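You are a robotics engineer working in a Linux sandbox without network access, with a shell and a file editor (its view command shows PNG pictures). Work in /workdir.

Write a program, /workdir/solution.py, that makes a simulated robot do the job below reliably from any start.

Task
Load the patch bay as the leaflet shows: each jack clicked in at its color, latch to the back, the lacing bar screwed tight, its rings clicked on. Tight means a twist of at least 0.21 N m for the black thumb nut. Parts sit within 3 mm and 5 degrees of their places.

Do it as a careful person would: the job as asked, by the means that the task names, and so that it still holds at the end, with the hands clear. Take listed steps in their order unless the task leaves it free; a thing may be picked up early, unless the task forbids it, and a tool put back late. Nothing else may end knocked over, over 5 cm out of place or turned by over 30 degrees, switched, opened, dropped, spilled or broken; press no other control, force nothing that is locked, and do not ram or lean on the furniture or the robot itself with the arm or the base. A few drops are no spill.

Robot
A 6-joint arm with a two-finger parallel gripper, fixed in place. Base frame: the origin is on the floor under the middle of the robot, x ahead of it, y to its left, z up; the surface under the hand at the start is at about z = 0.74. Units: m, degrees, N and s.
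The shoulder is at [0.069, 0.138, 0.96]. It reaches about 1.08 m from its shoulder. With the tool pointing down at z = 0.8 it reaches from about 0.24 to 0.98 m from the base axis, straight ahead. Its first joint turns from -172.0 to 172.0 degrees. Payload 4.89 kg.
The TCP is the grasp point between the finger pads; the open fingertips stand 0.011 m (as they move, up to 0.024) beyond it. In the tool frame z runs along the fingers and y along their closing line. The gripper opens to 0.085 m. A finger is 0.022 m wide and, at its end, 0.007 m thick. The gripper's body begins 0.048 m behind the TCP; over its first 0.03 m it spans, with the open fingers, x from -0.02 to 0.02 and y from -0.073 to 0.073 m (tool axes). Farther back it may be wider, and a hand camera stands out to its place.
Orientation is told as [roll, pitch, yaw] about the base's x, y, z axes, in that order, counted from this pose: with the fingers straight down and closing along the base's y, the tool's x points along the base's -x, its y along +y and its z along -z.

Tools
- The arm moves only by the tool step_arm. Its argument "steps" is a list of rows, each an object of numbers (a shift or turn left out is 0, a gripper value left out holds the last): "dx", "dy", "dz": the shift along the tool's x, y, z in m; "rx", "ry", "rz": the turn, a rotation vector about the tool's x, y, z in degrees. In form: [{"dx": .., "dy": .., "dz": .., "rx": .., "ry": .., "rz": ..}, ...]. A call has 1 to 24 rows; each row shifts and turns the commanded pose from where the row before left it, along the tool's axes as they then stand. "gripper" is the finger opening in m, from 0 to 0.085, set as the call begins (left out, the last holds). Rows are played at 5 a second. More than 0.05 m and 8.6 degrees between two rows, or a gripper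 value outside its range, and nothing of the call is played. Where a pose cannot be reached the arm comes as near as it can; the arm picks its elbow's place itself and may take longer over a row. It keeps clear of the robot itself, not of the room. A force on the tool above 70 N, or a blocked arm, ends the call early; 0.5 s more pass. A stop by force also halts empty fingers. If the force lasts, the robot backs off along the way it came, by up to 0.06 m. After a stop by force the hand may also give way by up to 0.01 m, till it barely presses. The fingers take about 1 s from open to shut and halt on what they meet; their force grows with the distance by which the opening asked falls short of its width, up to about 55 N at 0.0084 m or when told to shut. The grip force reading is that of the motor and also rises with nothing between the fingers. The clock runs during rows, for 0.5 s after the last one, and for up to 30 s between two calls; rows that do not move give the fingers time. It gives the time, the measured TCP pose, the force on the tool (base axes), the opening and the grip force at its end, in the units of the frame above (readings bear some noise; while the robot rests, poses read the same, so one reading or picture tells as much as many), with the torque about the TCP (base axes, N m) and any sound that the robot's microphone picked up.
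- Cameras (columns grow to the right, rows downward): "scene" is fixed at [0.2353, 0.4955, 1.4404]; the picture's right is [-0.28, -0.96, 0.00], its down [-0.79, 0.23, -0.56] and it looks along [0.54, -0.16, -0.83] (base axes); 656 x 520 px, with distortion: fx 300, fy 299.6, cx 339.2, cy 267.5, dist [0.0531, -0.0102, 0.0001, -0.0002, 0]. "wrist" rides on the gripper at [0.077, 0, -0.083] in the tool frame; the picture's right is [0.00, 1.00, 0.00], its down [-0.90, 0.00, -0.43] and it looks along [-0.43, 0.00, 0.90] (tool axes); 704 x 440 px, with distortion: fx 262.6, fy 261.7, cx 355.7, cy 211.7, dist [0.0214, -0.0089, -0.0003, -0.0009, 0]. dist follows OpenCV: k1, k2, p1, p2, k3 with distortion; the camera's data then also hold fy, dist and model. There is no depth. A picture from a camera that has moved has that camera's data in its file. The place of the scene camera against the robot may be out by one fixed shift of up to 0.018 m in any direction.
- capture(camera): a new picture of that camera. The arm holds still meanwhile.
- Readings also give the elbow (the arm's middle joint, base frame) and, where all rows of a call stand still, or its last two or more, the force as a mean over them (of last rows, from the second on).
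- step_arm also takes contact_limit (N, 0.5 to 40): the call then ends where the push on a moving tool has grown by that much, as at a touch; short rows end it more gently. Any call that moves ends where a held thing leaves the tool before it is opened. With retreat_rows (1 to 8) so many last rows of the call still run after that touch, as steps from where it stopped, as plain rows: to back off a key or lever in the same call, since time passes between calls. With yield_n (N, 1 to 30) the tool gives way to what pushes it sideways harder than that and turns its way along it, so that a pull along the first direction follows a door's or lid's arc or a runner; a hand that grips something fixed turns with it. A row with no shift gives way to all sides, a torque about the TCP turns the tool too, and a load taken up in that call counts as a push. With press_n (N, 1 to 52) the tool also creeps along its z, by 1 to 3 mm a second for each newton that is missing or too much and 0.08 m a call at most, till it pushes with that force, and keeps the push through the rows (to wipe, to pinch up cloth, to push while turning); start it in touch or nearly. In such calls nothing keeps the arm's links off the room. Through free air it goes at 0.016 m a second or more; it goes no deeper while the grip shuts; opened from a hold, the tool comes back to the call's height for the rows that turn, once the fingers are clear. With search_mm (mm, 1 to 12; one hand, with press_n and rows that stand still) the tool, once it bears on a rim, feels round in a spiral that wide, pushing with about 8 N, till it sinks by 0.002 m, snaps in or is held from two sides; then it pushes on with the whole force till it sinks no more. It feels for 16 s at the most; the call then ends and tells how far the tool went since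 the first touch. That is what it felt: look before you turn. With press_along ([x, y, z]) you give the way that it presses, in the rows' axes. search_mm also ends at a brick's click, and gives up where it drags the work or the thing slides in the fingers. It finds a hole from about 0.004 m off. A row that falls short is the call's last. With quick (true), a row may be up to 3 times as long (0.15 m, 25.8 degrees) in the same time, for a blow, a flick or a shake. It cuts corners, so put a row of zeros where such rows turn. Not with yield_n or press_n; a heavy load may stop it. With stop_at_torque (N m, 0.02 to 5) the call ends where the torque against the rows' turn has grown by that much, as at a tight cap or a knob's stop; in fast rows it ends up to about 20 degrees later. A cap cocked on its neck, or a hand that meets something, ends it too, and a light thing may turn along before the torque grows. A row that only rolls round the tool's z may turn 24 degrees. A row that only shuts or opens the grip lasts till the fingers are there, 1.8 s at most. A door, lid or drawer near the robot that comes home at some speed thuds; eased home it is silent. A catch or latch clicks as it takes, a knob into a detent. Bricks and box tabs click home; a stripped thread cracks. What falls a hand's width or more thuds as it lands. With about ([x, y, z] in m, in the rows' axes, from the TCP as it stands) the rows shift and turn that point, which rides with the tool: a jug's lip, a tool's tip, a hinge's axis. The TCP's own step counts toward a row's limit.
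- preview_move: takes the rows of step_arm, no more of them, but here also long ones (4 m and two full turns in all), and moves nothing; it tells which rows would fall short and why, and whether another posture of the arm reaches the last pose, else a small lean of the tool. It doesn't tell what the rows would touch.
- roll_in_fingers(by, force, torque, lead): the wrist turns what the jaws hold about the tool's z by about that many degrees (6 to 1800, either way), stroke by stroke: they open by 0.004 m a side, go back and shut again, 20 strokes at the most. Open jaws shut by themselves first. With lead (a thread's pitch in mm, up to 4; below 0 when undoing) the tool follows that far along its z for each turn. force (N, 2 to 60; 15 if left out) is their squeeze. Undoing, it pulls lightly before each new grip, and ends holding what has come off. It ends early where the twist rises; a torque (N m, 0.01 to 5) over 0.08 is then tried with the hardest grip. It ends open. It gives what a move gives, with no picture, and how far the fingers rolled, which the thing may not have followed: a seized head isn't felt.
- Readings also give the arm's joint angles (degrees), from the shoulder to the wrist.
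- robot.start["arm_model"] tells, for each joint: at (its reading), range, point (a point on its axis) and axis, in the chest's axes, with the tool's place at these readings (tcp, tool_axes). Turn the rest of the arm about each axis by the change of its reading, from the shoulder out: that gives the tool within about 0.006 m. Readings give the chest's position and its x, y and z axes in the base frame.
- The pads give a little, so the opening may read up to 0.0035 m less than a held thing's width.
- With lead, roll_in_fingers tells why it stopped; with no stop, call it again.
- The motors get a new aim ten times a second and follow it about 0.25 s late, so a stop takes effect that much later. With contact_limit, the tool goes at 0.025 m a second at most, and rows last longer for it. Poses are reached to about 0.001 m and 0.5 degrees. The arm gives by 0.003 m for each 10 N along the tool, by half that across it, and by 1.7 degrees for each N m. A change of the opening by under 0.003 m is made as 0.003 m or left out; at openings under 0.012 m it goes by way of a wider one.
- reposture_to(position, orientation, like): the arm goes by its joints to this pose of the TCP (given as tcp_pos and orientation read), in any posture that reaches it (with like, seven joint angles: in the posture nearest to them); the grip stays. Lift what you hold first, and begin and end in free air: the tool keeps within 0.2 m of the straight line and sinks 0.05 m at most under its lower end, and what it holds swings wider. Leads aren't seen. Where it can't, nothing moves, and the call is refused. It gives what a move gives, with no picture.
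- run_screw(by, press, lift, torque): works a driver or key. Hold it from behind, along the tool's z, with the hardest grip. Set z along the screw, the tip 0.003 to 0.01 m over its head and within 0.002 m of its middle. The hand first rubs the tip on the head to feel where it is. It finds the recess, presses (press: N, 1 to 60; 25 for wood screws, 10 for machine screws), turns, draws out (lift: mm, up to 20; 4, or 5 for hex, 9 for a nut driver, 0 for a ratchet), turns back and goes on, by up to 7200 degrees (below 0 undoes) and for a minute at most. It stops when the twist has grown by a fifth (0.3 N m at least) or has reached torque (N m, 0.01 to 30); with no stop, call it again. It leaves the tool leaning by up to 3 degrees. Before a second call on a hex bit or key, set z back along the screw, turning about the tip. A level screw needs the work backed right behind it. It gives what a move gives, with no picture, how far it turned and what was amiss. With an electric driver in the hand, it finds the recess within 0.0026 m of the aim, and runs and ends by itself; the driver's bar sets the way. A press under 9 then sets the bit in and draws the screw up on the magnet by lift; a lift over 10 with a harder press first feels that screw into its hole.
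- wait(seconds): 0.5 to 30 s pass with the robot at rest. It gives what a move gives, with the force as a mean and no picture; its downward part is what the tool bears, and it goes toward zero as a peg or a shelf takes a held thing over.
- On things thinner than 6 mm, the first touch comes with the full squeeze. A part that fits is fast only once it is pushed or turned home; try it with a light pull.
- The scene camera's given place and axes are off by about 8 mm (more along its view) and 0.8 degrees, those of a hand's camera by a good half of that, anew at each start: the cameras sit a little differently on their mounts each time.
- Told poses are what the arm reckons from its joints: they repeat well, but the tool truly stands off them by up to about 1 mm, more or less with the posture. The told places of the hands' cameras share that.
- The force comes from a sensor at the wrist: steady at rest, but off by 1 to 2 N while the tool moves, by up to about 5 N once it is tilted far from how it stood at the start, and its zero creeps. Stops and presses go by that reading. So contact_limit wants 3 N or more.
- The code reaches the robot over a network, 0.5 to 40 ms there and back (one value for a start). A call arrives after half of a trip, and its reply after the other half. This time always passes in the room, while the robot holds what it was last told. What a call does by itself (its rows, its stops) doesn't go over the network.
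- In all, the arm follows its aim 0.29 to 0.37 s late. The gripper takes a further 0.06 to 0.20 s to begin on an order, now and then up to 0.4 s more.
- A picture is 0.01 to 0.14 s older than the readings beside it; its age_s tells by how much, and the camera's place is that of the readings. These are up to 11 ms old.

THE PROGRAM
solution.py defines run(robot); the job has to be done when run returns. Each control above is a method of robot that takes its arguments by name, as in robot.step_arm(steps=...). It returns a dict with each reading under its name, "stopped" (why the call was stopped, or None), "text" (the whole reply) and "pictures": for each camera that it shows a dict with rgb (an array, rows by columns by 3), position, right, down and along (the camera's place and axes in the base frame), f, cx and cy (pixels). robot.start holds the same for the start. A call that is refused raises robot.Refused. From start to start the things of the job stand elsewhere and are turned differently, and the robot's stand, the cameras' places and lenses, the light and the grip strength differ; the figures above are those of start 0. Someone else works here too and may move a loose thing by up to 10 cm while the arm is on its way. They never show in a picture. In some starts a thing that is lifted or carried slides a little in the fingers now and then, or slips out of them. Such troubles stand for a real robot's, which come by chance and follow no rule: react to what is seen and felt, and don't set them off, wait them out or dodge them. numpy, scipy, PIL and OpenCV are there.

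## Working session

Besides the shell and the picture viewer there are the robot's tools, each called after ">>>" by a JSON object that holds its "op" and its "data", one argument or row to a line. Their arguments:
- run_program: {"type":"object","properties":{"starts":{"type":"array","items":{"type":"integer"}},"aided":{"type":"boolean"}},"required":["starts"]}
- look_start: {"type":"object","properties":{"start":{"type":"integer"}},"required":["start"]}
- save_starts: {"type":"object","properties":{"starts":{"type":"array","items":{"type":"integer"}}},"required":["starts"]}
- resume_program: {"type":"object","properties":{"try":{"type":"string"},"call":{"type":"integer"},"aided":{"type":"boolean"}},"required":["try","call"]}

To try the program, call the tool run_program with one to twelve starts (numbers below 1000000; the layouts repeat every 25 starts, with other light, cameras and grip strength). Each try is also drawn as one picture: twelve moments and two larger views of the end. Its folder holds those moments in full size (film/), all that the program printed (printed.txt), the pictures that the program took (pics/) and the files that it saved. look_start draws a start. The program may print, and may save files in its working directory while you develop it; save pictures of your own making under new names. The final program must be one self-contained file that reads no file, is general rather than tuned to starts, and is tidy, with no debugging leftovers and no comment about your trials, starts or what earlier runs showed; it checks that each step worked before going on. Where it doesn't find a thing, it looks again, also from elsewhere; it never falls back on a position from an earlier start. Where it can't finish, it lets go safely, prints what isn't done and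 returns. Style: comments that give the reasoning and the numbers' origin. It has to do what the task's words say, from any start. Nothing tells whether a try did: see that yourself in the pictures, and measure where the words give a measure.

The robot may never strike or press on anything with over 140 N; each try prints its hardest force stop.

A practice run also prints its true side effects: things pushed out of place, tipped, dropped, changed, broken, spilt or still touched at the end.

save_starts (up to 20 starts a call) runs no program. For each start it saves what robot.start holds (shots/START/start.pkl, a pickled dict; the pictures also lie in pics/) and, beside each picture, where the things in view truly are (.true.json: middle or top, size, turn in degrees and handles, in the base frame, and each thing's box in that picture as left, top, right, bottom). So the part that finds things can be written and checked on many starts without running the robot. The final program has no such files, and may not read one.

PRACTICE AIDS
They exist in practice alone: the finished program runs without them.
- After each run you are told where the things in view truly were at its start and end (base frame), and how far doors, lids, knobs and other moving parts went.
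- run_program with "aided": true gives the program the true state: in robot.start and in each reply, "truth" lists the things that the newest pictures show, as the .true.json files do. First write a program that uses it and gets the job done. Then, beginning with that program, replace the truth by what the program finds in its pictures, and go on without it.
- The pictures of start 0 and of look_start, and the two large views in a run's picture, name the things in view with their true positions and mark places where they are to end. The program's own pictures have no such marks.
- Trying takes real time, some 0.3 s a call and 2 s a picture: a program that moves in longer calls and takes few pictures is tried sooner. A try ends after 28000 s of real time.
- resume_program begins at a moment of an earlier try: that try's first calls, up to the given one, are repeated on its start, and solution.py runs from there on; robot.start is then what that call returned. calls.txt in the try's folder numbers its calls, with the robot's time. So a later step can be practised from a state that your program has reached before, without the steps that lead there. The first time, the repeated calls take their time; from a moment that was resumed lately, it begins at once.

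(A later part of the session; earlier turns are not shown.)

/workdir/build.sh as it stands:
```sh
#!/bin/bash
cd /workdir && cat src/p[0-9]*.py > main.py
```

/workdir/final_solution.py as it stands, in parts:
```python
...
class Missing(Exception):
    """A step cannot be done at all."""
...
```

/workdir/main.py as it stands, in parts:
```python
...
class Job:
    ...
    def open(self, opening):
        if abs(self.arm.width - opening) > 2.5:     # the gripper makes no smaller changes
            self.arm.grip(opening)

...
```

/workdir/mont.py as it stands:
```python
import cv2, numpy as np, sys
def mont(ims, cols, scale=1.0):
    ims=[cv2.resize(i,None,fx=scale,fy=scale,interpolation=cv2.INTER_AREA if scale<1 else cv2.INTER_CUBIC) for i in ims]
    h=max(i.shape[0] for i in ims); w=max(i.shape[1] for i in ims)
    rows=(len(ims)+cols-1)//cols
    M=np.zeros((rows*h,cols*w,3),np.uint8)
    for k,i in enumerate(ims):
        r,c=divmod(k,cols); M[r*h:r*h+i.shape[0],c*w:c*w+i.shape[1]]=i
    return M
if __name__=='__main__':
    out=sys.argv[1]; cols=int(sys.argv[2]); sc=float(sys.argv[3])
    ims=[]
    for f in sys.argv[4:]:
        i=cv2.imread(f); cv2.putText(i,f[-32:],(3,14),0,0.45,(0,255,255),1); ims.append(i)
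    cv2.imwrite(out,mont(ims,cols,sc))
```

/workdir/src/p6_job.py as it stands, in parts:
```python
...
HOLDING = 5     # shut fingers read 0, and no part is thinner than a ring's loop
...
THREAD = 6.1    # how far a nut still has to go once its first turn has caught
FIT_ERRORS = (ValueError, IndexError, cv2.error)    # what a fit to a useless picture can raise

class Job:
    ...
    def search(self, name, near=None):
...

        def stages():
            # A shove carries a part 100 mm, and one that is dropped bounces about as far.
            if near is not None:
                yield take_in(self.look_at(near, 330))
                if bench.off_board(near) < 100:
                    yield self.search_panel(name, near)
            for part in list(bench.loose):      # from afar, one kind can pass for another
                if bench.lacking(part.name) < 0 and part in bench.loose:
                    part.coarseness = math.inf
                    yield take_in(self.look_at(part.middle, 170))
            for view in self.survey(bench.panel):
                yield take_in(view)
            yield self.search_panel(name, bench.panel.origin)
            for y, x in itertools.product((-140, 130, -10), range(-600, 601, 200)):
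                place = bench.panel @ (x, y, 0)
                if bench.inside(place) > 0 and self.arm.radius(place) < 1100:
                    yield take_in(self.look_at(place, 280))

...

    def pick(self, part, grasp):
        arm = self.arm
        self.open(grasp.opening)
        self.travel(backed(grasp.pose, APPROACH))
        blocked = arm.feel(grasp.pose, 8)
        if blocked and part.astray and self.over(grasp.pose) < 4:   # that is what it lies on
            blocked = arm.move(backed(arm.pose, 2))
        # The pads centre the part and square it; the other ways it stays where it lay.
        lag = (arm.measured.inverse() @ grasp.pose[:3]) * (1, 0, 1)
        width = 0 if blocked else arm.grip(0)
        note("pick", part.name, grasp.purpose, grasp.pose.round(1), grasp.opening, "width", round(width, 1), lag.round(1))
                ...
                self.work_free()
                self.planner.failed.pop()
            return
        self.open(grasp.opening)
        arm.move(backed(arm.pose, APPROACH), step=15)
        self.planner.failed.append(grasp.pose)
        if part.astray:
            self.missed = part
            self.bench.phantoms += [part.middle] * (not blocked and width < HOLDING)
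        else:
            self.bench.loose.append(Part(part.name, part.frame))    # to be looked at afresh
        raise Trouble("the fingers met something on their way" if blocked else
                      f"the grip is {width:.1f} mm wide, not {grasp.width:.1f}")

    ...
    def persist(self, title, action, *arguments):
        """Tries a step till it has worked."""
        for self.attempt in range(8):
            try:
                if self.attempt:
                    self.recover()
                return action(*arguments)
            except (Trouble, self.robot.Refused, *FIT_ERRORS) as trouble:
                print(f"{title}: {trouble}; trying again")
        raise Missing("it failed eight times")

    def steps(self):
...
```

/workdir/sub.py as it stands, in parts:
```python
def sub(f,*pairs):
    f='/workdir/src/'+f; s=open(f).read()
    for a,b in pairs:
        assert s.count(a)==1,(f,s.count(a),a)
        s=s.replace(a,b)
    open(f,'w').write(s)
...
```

```bash
cd /workdir; python lg.py 042 500; grep -v '^   #' runs/042_start61/log.txt | grep -E 'touch|search|press|== step|grip' | cut -c1-80 | awk '/step 0 /,/step 13/' | tr -s ' ' | tr '\n' ';'
```

```text
## 042_start57 steps 20 [620] search True 1.1 [100.2  50.  110.6]
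   [342]STEP 11 green [348]gr.stand 22.8 [357]gr.fit 22.8 !!DROP [365]S0 [371]gr.stand 17.2 [381]gr.fit 22.8
## 042_start59 steps 20 [592] press 38 True 1.2
## 042_start60 steps 20 [599] press 38 True 1.0
## 042_start61 steps 20 [654] press 38 True 1.3
   [42]STEP 0 blue [48]bl.shift 0.0 !!the grip is 0.0 mm wide, not 22.7 [61]bl.shift 32.8 [71]bl.stand 22.9 [80]bl.fit 22.9
   [246]STEP 7 cream [252]cr.stand 22.9 [261]cr.fit 22.9 !!DROP [269]S0 [275]cr.stand 17.2 [285]cr.fit 22.9
   [545]STEP 17 ring [551]ri.stand 34.1 [561]ri.fit 23.9 !!DROP [568]S0 [573]ri.stand 23.9 [582]ri.fit 23.9
## 042_start63 steps 20 [715] press 38 True 0.9
   [115]STEP 3 blue [122]bl.stand 22.8 [131]bl.fit 22.8 !!DROP [139]S0 [144]bl.stand 22.8 [154]bl.fit 22.8
   [210]STEP 6 cream [216]cr.stand 22.8 [226]cr.fit 22.8 !!DROP [234]S0 [240]cr.stand 17.2 [250]cr.fit 22.8
   [281]STEP 8 red [287]re.shift 0.0 !!the grip is 0.0 mm wide, not 32.5 [300]re.stand 22.8 [309]re.fit 22.8 !!DROP [332]S0 [337]re.stand 22.8 [346]re.fit 22.8
   [446]STEP 13 spacer [452]sp.shift 14.0 [461]sp.fit 14.0 !!DROP [468]S0 [474]sp.fit 14.8
   [480]STEP 14 bar holes 2 3 [487]ba.fit 14.8 !!DROP holes 2 3 [496]S0 holes 2 3 [502]ba.fit 14.8
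## 042_start64 steps 20 [592] search True 1.0 [101.1  50.2 110.3]
   [216]STEP 7 cream [220]S0 [225]cr.stand 0.0 !!the grip is 0.0 mm wide, not 16.8 [236]cr.stand 22.8 [245]cr.fit 22.8
## 042_start66 steps 20 [621] search True 1.2 [100.6  49.9 110. ]
   [232]STEP 7 cream [238]cr.shift 22.7 [247]cr.stand 22.7 [256]cr.fit 22.7 !!DROP [264]S0 [269]cr.fit 22.7
[42] == step 0 blue t 59.4 real 122;[50] !! blue jack in port 1: the grip is 0.0 mm wide, not 22.7; trying again;[82] grip blue [114. 194. 181. 147.];[84] touch 1.6 [-132. 34.7 69.4];[85] search True 0.4 [-131.4 34.9 68.2];[88] == step 1 blue t 181.3 real 226;[105] grip blue [29. 93. 76. 56.];[108] touch 9.1 [-109.1 35.4 76.4];[109] search True 0.2 [-108.2 34.9 67.5];[112] == step 2 blue t 238.1 real 276;[129] grip blue [32. 93. 94. 55.];[131] touch 8.6 [-60.4 34.4 75.8];[132] search True 0.1 [-59.4 35.1 67.3];[135] == step 3 blue t 281.6 real 312;[152] grip blue [25. 99. 84. 52.];[155] touch 9.3 [36.5 34.9 76.2];[156] search True 0.1 [35.5 34.8 67. ];[159] == step 4 yellow t 328.0 real 350;[186] grip yellow [33. 74. 63. 52.];[189] touch 9.2 [-84.1 34.9 76.5];[190] search False 8.0 [-83.6 33.4 75.3];[194] touch 8.9 [-84.3 35. 76.2];[195] search True 0.0 [-84.8 35.1 67.3];[198] == step 5 yellow t 409.4 real 417;[215] grip yellow [ 24. 104. 96. 65.];[218] touch 1.5 [59.3 34.7 68.7];[219] search True 0.2 [60.1 35. 67.4];[222] == step 6 cream t 464.4 real 466;[239] grip cream [167. 234. 297. 285.];[242] touch 7.3 [-36.6 34.6 74.5];[243] search True 0.2 [-37.5 35.2 67.4];[246] == step 7 cream t 518.1 real 510;[263] grip cream [245. 360. 390. 366.];[287] grip cream [329. 399. 442. 447.];[289] touch 6.6 [84.3 34.8 74.1];[290] search True -2.4 [82.9 35.4 65.1];[293] == step 8 red t 615.4 real 589;[319] grip red [ 44. 128. 115.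 79.];[321] touch 1.3 [-11.2 35.4 68.9];[322] search True 0.2 [-11.1 34.7 67.8];[325] == step 9 red t 679.0 real 645;[342] grip red [ 85. 149. 149. 110.];[344] touch 7.3 [107.2 34.8 74.7];[345] search True 0.0 [106.4 35.1 67.4];[348] == step 10 green t 728.0 real 686;[365] grip green [ 31. 112. 101. 69.];[368] touch 7.6 [11.1 34.8 74.8];[369] search True 0.4 [10.6 34.5 67.6];[372] == step 11 green t 780.0 real 736;[389] grip green [ 50. 123. 108. 81.];[392] touch 8.1 [131.5 34.2 75.2];[393] search True 0.2 [130.7 35.2 67.3];[396] == step 12 spacer t 828.8 real 782;[406] touch 0.4 [-167.8 50.1 75.3];[408] == step 13 spacer t 855.6 real 804;
```

```bash
cd /workdir; cat solution.py | head -3; cat cfg.json; cat > t35.py <<'E'
import glob,re,collections,numpy as np,sys
rows=[];fails=[]
for f in sorted(glob.glob('runs/0*/log.txt')):
    if f[5:8] not in sys.argv[1:]: continue
    L=open(f).read().split('\n'); kind=None; last=None; prev=None
    for i,l in enumerate(L):
        w=l.split()
        if l.startswith('   #'): prev=l; continue
        if len(w)>4 and w[1]=='==': kind=w[4]; step=w[3]
        if len(w)>2 and w[1]=='touch':
            last=(float(w[2]),np.array([float(x) for x in l[l.rindex('[')+1:-1].split()]))
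        if len(w)>2 and w[1]=='search':
            p=np.array([float(x) for x in l[l.rindex('[')+1:-1].split()]); ok=w[2]=='True'; gap=float(w[3])
            yaw=float(re.findall(r'\[([^\]]*)\]',prev)[1].split(',')[2])
            rows.append((kind,ok,gap,last[0],*(p-last[1])[:2],yaw))
            if not ok and gap>5: fails.append((f[5:-8],step,kind,w[0],last[0],gap,(p-last[1])[:2].round(1),prev[prev.index('w='):][7:170]))
for k in ('blue','yellow','cream','red','green','ring'):
    R=np.array([r[1:] for r in rows if r[0]==k],float); ok=R[:,1]<5
    print(k,len(R),'rim first',(R[:,2]>5).mean().round(2),'miss',(~ok).sum(),'shift sd',R[ok,3:5].std(0).round(2),'mean',R[ok,3:5].mean(0).round(2),'max',np.abs(R[ok,3:5]).max(0).round(1))
for x in fails: print(*x)
E
python t35.py 025 026 036 042
```

```text
import sys; sys.path.insert(0,'/workdir')
from devrun import run
{}
blue 114 rim first 0.71 miss 2 shift sd [0.78 0.51] mean [-0.02 -0.32] max [1.9 1.6]
yellow 58 rim first 0.71 miss 2 shift sd [0.9  0.58] mean [ 0.17 -0.27] max [2.5 1.7]
cream 56 rim first 0.7 miss 2 shift sd [0.78 0.53] mean [ 0.07 -0.13] max [2.3 1.2]
red 53 rim first 0.75 miss 1 shift sd [0.91 0.61] mean [ 0.14 -0.38] max [2.2 1.9]
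green 56 rim first 0.79 miss 0 shift sd [0.74 0.57] mean [ 0.18 -0.43] max [3.4 2.2]
ring 75 rim first 0.35 miss 0 shift sd [0.98 0.55] mean [0.2  0.05] max [2.7 1.3]
036_start40 6 cream [260] 9.5 8.1 [-0.6 -2.7] 8 stopped in row 3: it sank and bears again, or is held from two sides; the commanded pose is now the measured one 
042_start59 2 blue [128] 8.5 8.1 [-3.6 -1.2] 8 stopped in row 3: it sank and bears again, or is held from two sides; the commanded pose is now the measured one 
042_start59 8 red [265] 8.1 8.0 [-0.4 -1.4] 8 stopped in row 3: it sank and bears again, or is held from two sides; the commanded pose is now the measured one 
042_start60 1 blue [92] 8.9 7.6 [-0.8 -1.9] 8 stopped in row 3: it sank and bears again, or is held from two sides; the commanded pose is now the measured one 
042_start61 4 yellow [190] 9.2 8.0 [ 0.5 -1.5] 9 stopped in row 3: it sank and bears again, or is held from two sides; the commanded pose is now the measured one 
042_start64 5 yellow [174] 8.5 8.1 [ 3.1 -0.7] 8 stopped in row 3: it sank and bears again, or is held from two sides; the commanded pose is now the measured one 
042_start64 7 cream [251] 8.5 7.9 [ 0.5 -1.5] 8 stopped in row 3: it sank and bears again, or is held from two sides; the commanded pose is now the measured one 
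```

```bash
cd /workdir; cat > e.py <<'E'
from sub import *
sub('p6_job.py',
('''            self.bench.phantoms += [part.middle] * (not blocked and width < HOLDING)
''','''            if not blocked and width < HOLDING:
                self.bench.phantoms.append(part.middle)
'''),
('''        for self.attempt in range(8):
            try:
                if self.attempt:
''','''        for attempt in range(ATTEMPTS):
            self.attempt = attempt
            try:
                if attempt:
'''),
('''                print(f"{title}: {trouble}; trying again")
        raise Missing("it failed eight times")
''','''                print(f"{title}, attempt {attempt + 1}: {trouble}")
        raise Missing(f"it failed {ATTEMPTS} times")
'''),
('''FIT_ERRORS =''','''ATTEMPTS = 8    # per step; a part that falls on the panel can use up three or four
FIT_ERRORS ='''),
('''    def pick(self, part, grasp):
''','''    def pick(self, part, grasp):
        """Feels its way to a grasp and shuts; the width between the pads tells if it worked."""
'''),
('''        def stages():
''','''        def stages():       # it yields after each look, so that the search can end there
'''))
E
python e.py && ./build.sh && python final.py && cp final_solution.py solution.py && rm -rf src_043 && cp -r src src_043 && grep -n -i -E 'open\(.*["'"'"']|pickle|start [0-9]|trial|earlier run|debug|truth|workdir' solution.py; python -c "import solution; print(solution.run)"
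```

```text
unused run
1941 lines
889:            trial = nudged(start, units)
890:            return np.concatenate([outline.misses(trial) for outline in (self, *others)])
<function run at 0x7f6e9905b7e0>
```

>>> {"op": "run_program", "data": {
  "starts": [20,21,22,23,24,67,69]
}}

```text
start 20: the program ran to its end; ended at 1471 s after 646 calls; force stops 0; side effects: none; picture: runs/043_start20/film.png
truly, at the start (base frame, m): lacing bar middle [0.388, 0.789, 0.748], turned -45.0 degrees; bar spacer middle [-0.054, 0.813, 0.761], turned 137.0 degrees; bar spacer middle [0.346, 0.566, 0.761], turned -150.0 degrees; blue network jack middle [0.257, 0.509, 0.748], turned 178.0 degrees; blue network jack middle [0.092, 0.767, 0.748], turned -59.0 degrees; yellow network jack middle [0.122, 0.653, 0.748], turned -82.0 degrees; blue network jack middle [0.264, 0.683, 0.748], turned 127.0 degrees; cream coax coupler middle [0.175, 0.708, 0.748], turned 30.0 degrees; red network jack middle [0.44, 0.435, 0.748], turned 105.0 degrees; green network jack middle [0.187, 0.544, 0.748], turned -54.0 degrees; blue network jack middle [0.058, 0.868, 0.748], turned 43.0 degrees; yellow network jack middle [0.172, 0.779, 0.748], turned 141.0 degrees; cream coax coupler middle [0.355, 0.883, 0.748], turned 50.0 degrees; red network jack middle [0.515, 0.356, 0.748], turned 100.0 degrees; green network jack middle [0.345, 0.427, 0.748], turned -115.0 degrees; black thumb nut middle [0.278, 0.574, 0.749], turned 6.0 degrees
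truly, at the end (base frame, m): lacing bar middle [0.326, 0.751, 0.822], turned -45.0 degrees; bar spacer middle [0.446, 0.632, 0.793], turned 127.0 degrees; blue network jack middle [0.341, 0.715, 0.788], turned -44.0 degrees; blue network jack middle [0.24, 0.816, 0.788], turned -45.0 degrees; yellow network jack middle [0.358, 0.698, 0.788], turned -45.0 degrees; blue network jack middle [0.223, 0.833, 0.788], turned -45.0 degrees; cream coax coupler middle [0.29, 0.766, 0.79], turned -45.0 degrees; red network jack middle [0.307, 0.749, 0.788], turned -45.0 degrees; green network jack middle [0.324, 0.732, 0.788], turned -45.0 degrees; blue network jack middle [0.273, 0.783, 0.788], turned -45.0 degrees; yellow network jack middle [0.256, 0.8, 0.788], turned -45.0 degrees; cream coax coupler middle [0.375, 0.681, 0.79], turned -45.0 degrees; red network jack middle [0.392, 0.664, 0.788], turned -45.0 degrees; green network jack middle [0.409, 0.647, 0.788], turned -45.0 degrees; black thumb nut middle [0.445, 0.632, 0.835], turned 9.0 degrees; black thumb nut middle [0.208, 0.87, 0.835], turned 86.0 degrees
ring 1 of 3, attempt 1: the move ended early (stopped in row 17: the held thing left the tool; the commanded pose is now the measured one)
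Done: all jacks and rings clicked in, and both nuts are tight.

start 21: the program ran to its end; ended at 1412 s after 628 calls; force stops 0; side effects: none; picture: runs/043_start21/film.png
truly, at the start (base frame, m): lacing bar middle [0.439, 0.748, 0.748], turned -48.0 degrees; bar spacer middle [0.291, 0.905, 0.761], turned -111.0 degrees; bar spacer middle [0.612, 0.592, 0.761], turned 65.0 degrees; blue network jack middle [0.309, 0.511, 0.748], turned 80.0 degrees; blue network jack middle [0.063, 0.68, 0.757], turned -76.0 degrees; yellow network jack middle [0.119, 0.748, 0.748], turned -67.0 degrees; blue network jack middle [0.194, 0.63, 0.748], turned 172.0 degrees; cream coax coupler middle [0.522, 0.331, 0.748], turned -90.0 degrees; red network jack middle [0.425, 0.374, 0.748], turned 49.0 degrees; green network jack middle [0.336, 0.617, 0.748], turned 103.0 degrees; blue network jack middle [0.017, 0.785, 0.748], turned 74.0 degrees; yellow network jack middle [0.11, 0.905, 0.748], turned -48.0 degrees; cream coax coupler middle [0.14, 0.655, 0.748], turned 84.0 degrees; red network jack middle [0.405, 0.413, 0.748], turned -129.0 degrees; green network jack middle [0.386, 0.48, 0.748], turned 61.0 degrees; black thumb nut middle [-0.01, 0.838, 0.749], turned -6.0 degrees
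truly, at the end (base frame, m): lacing bar middle [0.362, 0.716, 0.822], turned -45.0 degrees; bar spacer middle [0.481, 0.597, 0.793], turned -127.0 degrees; bar spacer middle [0.243, 0.834, 0.793], turned 51.0 degrees; blue network jack middle [0.377, 0.679, 0.788], turned -45.0 degrees; blue network jack middle [0.275, 0.781, 0.788], turned -45.0 degrees; yellow network jack middle [0.292, 0.764, 0.788], turned -45.0 degrees; blue network jack middle [0.258, 0.798, 0.788], turned -45.0 degrees; cream coax coupler middle [0.411, 0.645, 0.79], turned -45.0 degrees; red network jack middle [0.428, 0.628, 0.788], turned -45.0 degrees; green network jack middle [0.36, 0.696, 0.788], turned -45.0 degrees; blue network jack middle [0.309, 0.747, 0.788], turned -45.0 degrees; yellow network jack middle [0.394, 0.662, 0.788], turned -44.0 degrees; cream coax coupler middle [0.326, 0.73, 0.79], turned -45.0 degrees; red network jack middle [0.343, 0.713, 0.788], turned -45.0 degrees; green network jack middle [0.445, 0.611, 0.788], turned -45.0 degrees; black thumb nut middle [0.243, 0.834, 0.835], turned 44.0 degrees
green jack in port 12, attempt 1: the part did not click in
Done: all jacks and rings clicked in, and both nuts are tight.

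start 22: the program ran to its end; ended at 1368 s after 637 calls; force stops 0; side effects: none; picture: runs/043_start22/film.png
truly, at the start (base frame, m): lacing bar middle [0.853, 0.083, 0.748], turned -48.0 degrees; bar spacer middle [0.693, -0.182, 0.761], turned -80.0 degrees; bar spacer middle [0.748, -0.167, 0.761], turned 46.0 degrees; blue network jack middle [0.851, -0.215, 0.748], turned -124.0 degrees; blue network jack middle [0.531, 0.25, 0.748], turned -169.0 degrees; yellow network jack middle [0.522, -0.024, 0.748], turned 119.0 degrees; blue network jack middle [0.648, -0.05, 0.748], turned -81.0 degrees; cream coax coupler middle [0.963, -0.372, 0.748], turned 99.0 degrees; red network jack middle [0.827, -0.312, 0.757], turned -79.0 degrees; green network jack middle [0.734, -0.09, 0.748], turned -161.0 degrees; blue network jack middle [0.454, 0.034, 0.748], turned 141.0 degrees; yellow network jack middle [0.552, -0.084, 0.748], turned -154.0 degrees; cream coax coupler middle [0.67, -0.133, 0.748], turned 169.0 degrees; red network jack middle [0.898, -0.405, 0.748], turned 85.0 degrees; green network jack middle [0.865, -0.281, 0.748], turned 36.0 degrees; black thumb nut middle [0.597, -0.017, 0.749], turned -10.0 degrees
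truly, at the end (base frame, m): lacing bar middle [0.821, -0.027, 0.822], turned -45.0 degrees; bar spacer middle [0.703, 0.092, 0.793], turned 31.0 degrees; blue network jack middle [0.768, 0.005, 0.788], turned -45.0 degrees; blue network jack middle [0.836, -0.063, 0.788], turned -45.0 degrees; yellow network jack middle [0.853, -0.08, 0.788], turned -45.0 degrees; blue network jack middle [0.717, 0.056, 0.788], turned -45.0 degrees; cream coax coupler middle [0.87, -0.097, 0.79], turned -45.0 degrees; red network jack middle [0.802, -0.029, 0.788], turned -45.0 degrees; green network jack middle [0.819, -0.046, 0.788], turned -44.0 degrees; blue network jack middle [0.734, 0.039, 0.788], turned -45.0 degrees; yellow network jack middle [0.751, 0.022, 0.788], turned -45.0 degrees; cream coax coupler middle [0.785, -0.012, 0.79], turned -45.0 degrees; red network jack middle [0.887, -0.114, 0.788], turned -45.0 degrees; green network jack middle [0.904, -0.131, 0.788], turned -45.0 degrees; black thumb nut middle [0.94, -0.145, 0.835], turned 130.0 degrees; black thumb nut middle [0.703, 0.092, 0.835], turned -101.0 degrees
blue jack in port 2, attempt 1: the part did not click in
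Done: all jacks and rings clicked in, and both nuts are tight.

start 23: the program ran to its end; ended at 1353 s after 590 calls; force stops 0; side effects: none; picture: runs/043_start23/film.png
truly, at the start (base frame, m): lacing bar middle [0.763, 0.296, 0.748], turned -94.0 degrees; bar spacer middle [0.825, 0.564, 0.761], turned -66.0 degrees; bar spacer middle [0.576, 0.03, 0.761], turned -3.0 degrees; blue network jack middle [0.434, 0.148, 0.748], turned -60.0 degrees; blue network jack middle [0.545, 0.653, 0.748], turned -25.0 degrees; yellow network jack middle [0.431, 0.423, 0.748], turned 79.0 degrees; blue network jack middle [0.531, 0.369, 0.748], turned 129.0 degrees; cream coax coupler middle [0.576, -0.046, 0.748], turned 15.0 degrees; red network jack middle [0.489, 0.08, 0.748], turned -124.0 degrees; green network jack middle [0.444, 0.32, 0.748], turned -120.0 degrees; blue network jack middle [0.449, 0.558, 0.748], turned -109.0 degrees; yellow network jack middle [0.502, 0.471, 0.748], turned -148.0 degrees; cream coax coupler middle [0.515, 0.277, 0.748], turned -64.0 degrees; red network jack middle [0.49, 0.001, 0.748], turned -149.0 degrees; green network jack middle [0.486, 0.165, 0.748], turned 9.0 degrees; black thumb nut middle [0.618, 0.766, 0.749], turned -87.0 degrees
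truly, at the end (base frame, m): lacing bar middle [0.662, 0.3, 0.822], turned -90.0 degrees; bar spacer middle [0.662, 0.132, 0.793], turned -67.0 degrees; bar spacer middle [0.662, 0.468, 0.793], turned -4.0 degrees; blue network jack middle [0.647, 0.264, 0.788], turned -90.0 degrees; blue network jack middle [0.647, 0.36, 0.788], turned -90.0 degrees; yellow network jack middle [0.647, 0.24, 0.788], turned -90.0 degrees; blue network jack middle [0.647, 0.432, 0.788], turned -90.0 degrees; cream coax coupler middle [0.647, 0.216, 0.79], turned -90.0 degrees; red network jack middle [0.647, 0.312, 0.788], turned -90.0 degrees; green network jack middle [0.647, 0.168, 0.788], turned -90.0 degrees; blue network jack middle [0.647, 0.408, 0.788], turned -90.0 degrees; yellow network jack middle [0.647, 0.384, 0.788], turned -90.0 degrees; cream coax coupler middle [0.647, 0.336, 0.79], turned -90.0 degrees; red network jack middle [0.647, 0.192, 0.788], turned -90.0 degrees; green network jack middle [0.647, 0.288, 0.788], turned -89.0 degrees; black thumb nut middle [0.662, 0.132, 0.835], turned 146.0 degrees
Done: all jacks and rings clicked in, and both nuts are tight.

start 24: the program ran to its end; ended at 1472 s after 695 calls; force stops 0; side effects: none; picture: runs/043_start24/film.png
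truly, at the start (base frame, m): lacing bar middle [0.451, 0.769, 0.748], turned -47.0 degrees; bar spacer middle [0.188, 0.69, 0.761], turned 143.0 degrees; bar spacer middle [0.758, 0.444, 0.761], turned 38.0 degrees; blue network jack middle [0.207, 0.593, 0.748], turned 54.0 degrees; blue network jack middle [0.05, 0.714, 0.748], turned 124.0 degrees; yellow network jack middle [0.177, 0.741, 0.748], turned 132.0 degrees; blue network jack middle [0.312, 0.607, 0.748], turned 76.0 degrees; cream coax coupler middle [0.562, 0.358, 0.748], turned -41.0 degrees; red network jack middle [0.393, 0.393, 0.748], turned -168.0 degrees; green network jack middle [0.322, 0.525, 0.748], turned -131.0 degrees; blue network jack middle [0.008, 0.805, 0.748], turned 54.0 degrees; yellow network jack middle [0.259, 0.66, 0.748], turned 91.0 degrees; cream coax coupler middle [0.122, 0.897, 0.748], turned -19.0 degrees; red network jack middle [0.44, 0.294, 0.748], turned -61.0 degrees; green network jack middle [0.416, 0.473, 0.748], turned -8.0 degrees; black thumb nut middle [0.174, 0.822, 0.749], turned -176.0 degrees
truly, at the end (base frame, m): lacing bar middle [0.399, 0.68, 0.822], turned -45.0 degrees; bar spacer middle [0.516, 0.561, 0.793], turned 158.0 degrees; bar spacer middle [0.279, 0.799, 0.793], turned 52.0 degrees; blue network jack middle [0.31, 0.746, 0.788], turned -45.0 degrees; blue network jack middle [0.344, 0.712, 0.788], turned -45.0 degrees; yellow network jack middle [0.429, 0.627, 0.788], turned -45.0 degrees; blue network jack middle [0.293, 0.763, 0.788], turned -44.0 degrees; cream coax coupler middle [0.361, 0.695, 0.79], turned -45.0 degrees; red network jack middle [0.378, 0.678, 0.788], turned -45.0 degrees; green network jack middle [0.48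, 0.576, 0.788], turned -45.0 degrees; blue network jack middle [0.412, 0.644, 0.788], turned -45.0 degrees; yellow network jack middle [0.327, 0.729, 0.788], turned -45.0 degrees; cream coax coupler middle [0.446, 0.61, 0.79], turned -45.0 degrees; red network jack middle [0.463, 0.593, 0.788], turned -45.0 degrees; green network jack middle [0.395, 0.661, 0.788], turned -45.0 degrees; black thumb nut middle [0.516, 0.561, 0.835], turned -45.0 degrees
cream jack in port 5, attempt 1: the grip is 0.0 mm wide, not 22.7
green jack in port 7, attempt 1: the move ended early (stopped in row 9: the held thing left the tool; the commanded pose is now the measured one)
ring 1 of 3, attempt 1: the move ended early (stopped in row 16: the held thing left the tool; the commanded pose is now the measured one)
ring 3 of 3, attempt 1: the move ended early (stopped in row 14: the held thing left the tool; the commanded pose is now the measured one)
Done: all jacks and rings clicked in, and both nuts are tight.

start 67: the program ran to its end; ended at 1482 s after 685 calls; force stops 0; side effects: none; picture: runs/043_start67/film.png
truly, at the start (base frame, m): lacing bar middle [0.759, 0.381, 0.748], turned -89.0 degrees; bar spacer middle [0.438, 0.461, 0.761], turned -119.0 degrees; bar spacer middle [0.619, -0.037, 0.761], turned 115.0 degrees; blue network jack middle [0.431, 0.269, 0.748], turned 172.0 degrees; blue network jack middle [0.51, 0.623, 0.748], turned 114.0 degrees; yellow network jack middle [0.52, 0.572, 0.748], turned -8.0 degrees; blue network jack middle [0.548, 0.372, 0.748], turned -153.0 degrees; cream coax coupler middle [0.778, 0.141, 0.748], turned -2.0 degrees; red network jack middle [0.429, 0.132, 0.748], turned -72.0 degrees;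 green network jack middle [0.513, 0.195, 0.748], turned 38.0 degrees; blue network jack middle [0.432, 0.709, 0.748], turned -54.0 degrees; yellow network jack middle [0.46, 0.393, 0.748], turned -104.0 degrees; cream coax coupler middle [0.449, 0.332, 0.748], turned -94.0 degrees; red network jack middle [0.475, 0.05, 0.748], turned -45.0 degrees; green network jack middle [0.549, 0.112, 0.748], turned -125.0 degrees; black thumb nut middle [0.58, 0.618, 0.749], turned 45.0 degrees
truly, at the end (base frame, m): lacing bar middle [0.663, 0.349, 0.822], turned -90.0 degrees; bar spacer middle [0.663, 0.181, 0.793], turned -115.0 degrees; blue network jack middle [0.647, 0.41, 0.788], turned -90.0 degrees; blue network jack middle [0.647, 0.458, 0.788], turned -90.0 degrees; yellow network jack middle [0.647, 0.29, 0.788], turned -90.0 degrees; blue network jack middle [0.647, 0.314, 0.788], turned -90.0 degrees; cream coax coupler middle [0.647, 0.386, 0.79], turned -90.0 degrees; red network jack middle [0.647, 0.362, 0.788], turned -90.0 degrees; green network jack middle [0.647, 0.338, 0.788], turned -90.0 degrees; blue network jack middle [0.647, 0.482, 0.788], turned -90.0 degrees; yellow network jack middle [0.647, 0.434, 0.788], turned -90.0 degrees; cream coax coupler middle [0.647, 0.266, 0.79], turned -90.0 degrees; red network jack middle [0.647, 0.242, 0.788], turned -90.0 degrees; green network jack middle [0.647, 0.218, 0.788], turned -89.0 degrees; black thumb nut middle [0.662, 0.182, 0.835], turned 175.0 degrees; black thumb nut middle [0.662, 0.518, 0.835], turned 100.0 degrees
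blue jack in port 1, attempt 1: the move ended early (stopped in row 8: the held thing left the tool; the commanded pose is now the measured one)
blue jack in port 1, attempt 2: the grip is 0.0 mm wide, not 22.7
yellow jack in port 3, attempt 1: the move ended early (stopped in row 11: the held thing left the tool; the commanded pose is now the measured one)
cream jack in port 10, attempt 1: the move ended early (stopped in row 15: the held thing left the tool; the commanded pose is now the measured one)
Done: all jacks and rings clicked in, and both nuts are tight.

start 69: the program ran to its end; ended at 1295 s after 594 calls; force stops 0; side effects: none; picture: runs/043_start69/film.png
truly, at the start (base frame, m): lacing bar middle [0.766, 0.242, 0.748], turned -102.0 degrees; bar spacer middle [0.491, 0.304, 0.761], turned -126.0 degrees; bar spacer middle [0.657, 0.006, 0.761], turned 121.0 degrees; blue network jack middle [0.524, 0.078, 0.748], turned -102.0 degrees; blue network jack middle [0.526, 0.581, 0.748], turned -81.0 degrees; yellow network jack middle [0.461, 0.408, 0.748], turned 136.0 degrees; blue network jack middle [0.572, 0.372, 0.748], turned 62.0 degrees; cream coax coupler middle [0.614, -0.087, 0.748], turned -132.0 degrees; red network jack middle [0.478, 0.13, 0.748], turned 92.0 degrees; green network jack middle [0.543, 0.255, 0.748], turned -35.0 degrees; blue network jack middle [0.61, 0.694, 0.748], turned 125.0 degrees; yellow network jack middle [0.473, 0.516, 0.748], turned 85.0 degrees; cream coax coupler middle [0.553, 0.309, 0.748], turned 159.0 degrees; red network jack middle [0.511, 0.007, 0.748], turned -128.0 degrees; green network jack middle [0.535, 0.18, 0.748], turned 87.0 degrees; black thumb nut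 middle [0.842, 0.529, 0.749], turned -81.0 degrees
truly, at the end (base frame, m): lacing bar middle [0.662, 0.299, 0.822], turned -90.0 degrees; bar spacer middle [0.662, 0.131, 0.793], turned -125.0 degrees; bar spacer middle [0.662, 0.467, 0.793], turned 117.0 degrees; blue network jack middle [0.647, 0.264, 0.788], turned -89.0 degrees; blue network jack middle [0.647, 0.408, 0.788], turned -90.0 degrees; yellow network jack middle [0.647, 0.384, 0.788], turned -90.0 degrees; blue network jack middle [0.647, 0.432, 0.788], turned -89.0 degrees; cream coax coupler middle [0.647, 0.216, 0.79], turned -91.0 degrees; red network jack middle [0.647, 0.312, 0.788], turned -90.0 degrees; green network jack middle [0.647, 0.168, 0.788], turned -90.0 degrees; blue network jack middle [0.647, 0.36, 0.788], turned -90.0 degrees; yellow network jack middle [0.647, 0.24, 0.788], turned -90.0 degrees; cream coax coupler middle [0.647, 0.336, 0.79], turned -90.0 degrees; red network jack middle [0.647, 0.192, 0.788], turned -90.0 degrees; green network jack middle [0.647, 0.288, 0.788], turned -90.0 degrees; black thumb nut middle [0.662, 0.468, 0.835], turned -53.0 degrees
Done: all jacks and rings clicked in, and both nuts are tight.
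```

```bash
cd /workdir; cat > ends.py <<'E'
# ends.py run : the last film frame and the end wrist view of each start
import sys,glob,cv2,numpy as np
from mont import mont
ims=[]
for r in sorted(glob.glob('runs/'+sys.argv[1]+'*')):
    f=cv2.imread(r+'/film.png')[600:1000,640:1280]
    i=cv2.resize(f[0:400,200:440],None,fx=1.05,fy=1.05,interpolation=cv2.INTER_CUBIC); cv2.putText(i,r.split('start')[1],(3,16),0,0.6,(0,0,255),2)
    s=cv2.imread(sorted(glob.glob(r+'/film/*.png'))[-1]); h=cv2.cvtColor(s,cv2.COLOR_BGR2HSV)
    m=cv2.blur(np.float32((h[...,0]<13)&(h[...,0]>4)&(h[...,1]>185)&(h[...,2]>110)),(41,41)); x,y=cv2.minMaxLoc(m)[3]
    c=cv2.getRectSubPix(s,(100,100),(x,y)); c=cv2.resize(c,(252,252),interpolation=cv2.INTER_CUBIC)
    ims.append(np.vstack([i,c]))
cv2.imwrite('v/a.png',mont(ims,7,1))
E
python ends.py 043 && echo ok; for s in 21 22; do awk '$4=="capture"{if(p&&$1-p>20)printf "gap before capture #%d (call %s); ",n+2,$1; p=$1; n++}' runs/043_start$s/calls.txt; echo; done
```

```text
ok
gap before capture #61 (call 373); gap before capture #69 (call 492); gap before capture #71 (call 546); 
gap before capture #28 (call 106); gap before capture #70 (call 502); gap before capture #71 (call 556); 
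```

View /workdir/v/a.png

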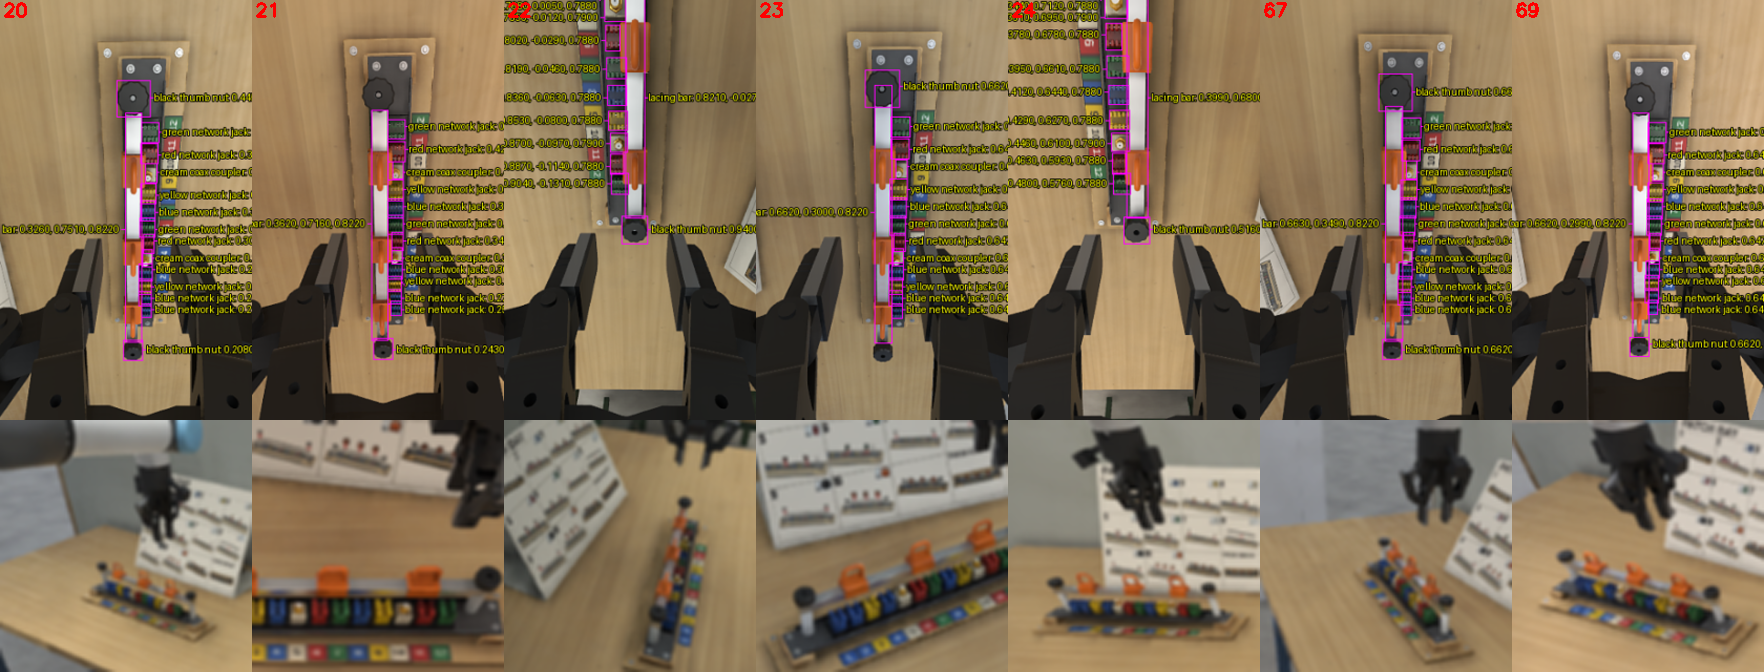

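```bash
cd /workdir && cmp solution.py final_solution.py && echo same && wc -l solution.py && ls
```

```text
same
1941 solution.py
__pycache__
ba.py
base0.py
build.sh
cal0.npy
cal0.py
cfg.json
crop.py
dev.py
devrun.py
devsol.py
diffs.py
e.py
ends.py
final.py
final_041.py
final_solution.py
geo.py
he0.npy
kin0.py
lg.py
main.py
main_old.py
meas.py
mont.py
off.py
pics
runs
shots
show.py
solution.py
src
src_036
src_040
src_043
start0
stats.py
sub.py
t1.py
t10.py
t11.py
t12.py
t13.py
t14.py
t15.py
t16.py
t17.py
t18.py
t19.py
t2.py
t20.py
t21.py
t22.py
t23.py
t24.py
t25.py
t26.py
t27.py
t28.py
t29.py
t3.py
t30.py
t31.py
t32.py
t33.py
t34.py
t35.py
t4.py
t5.py
t6.py
t7.py
t8.py
t9.py
v
x_bar.py
x_ring.py
x_tip.py
```

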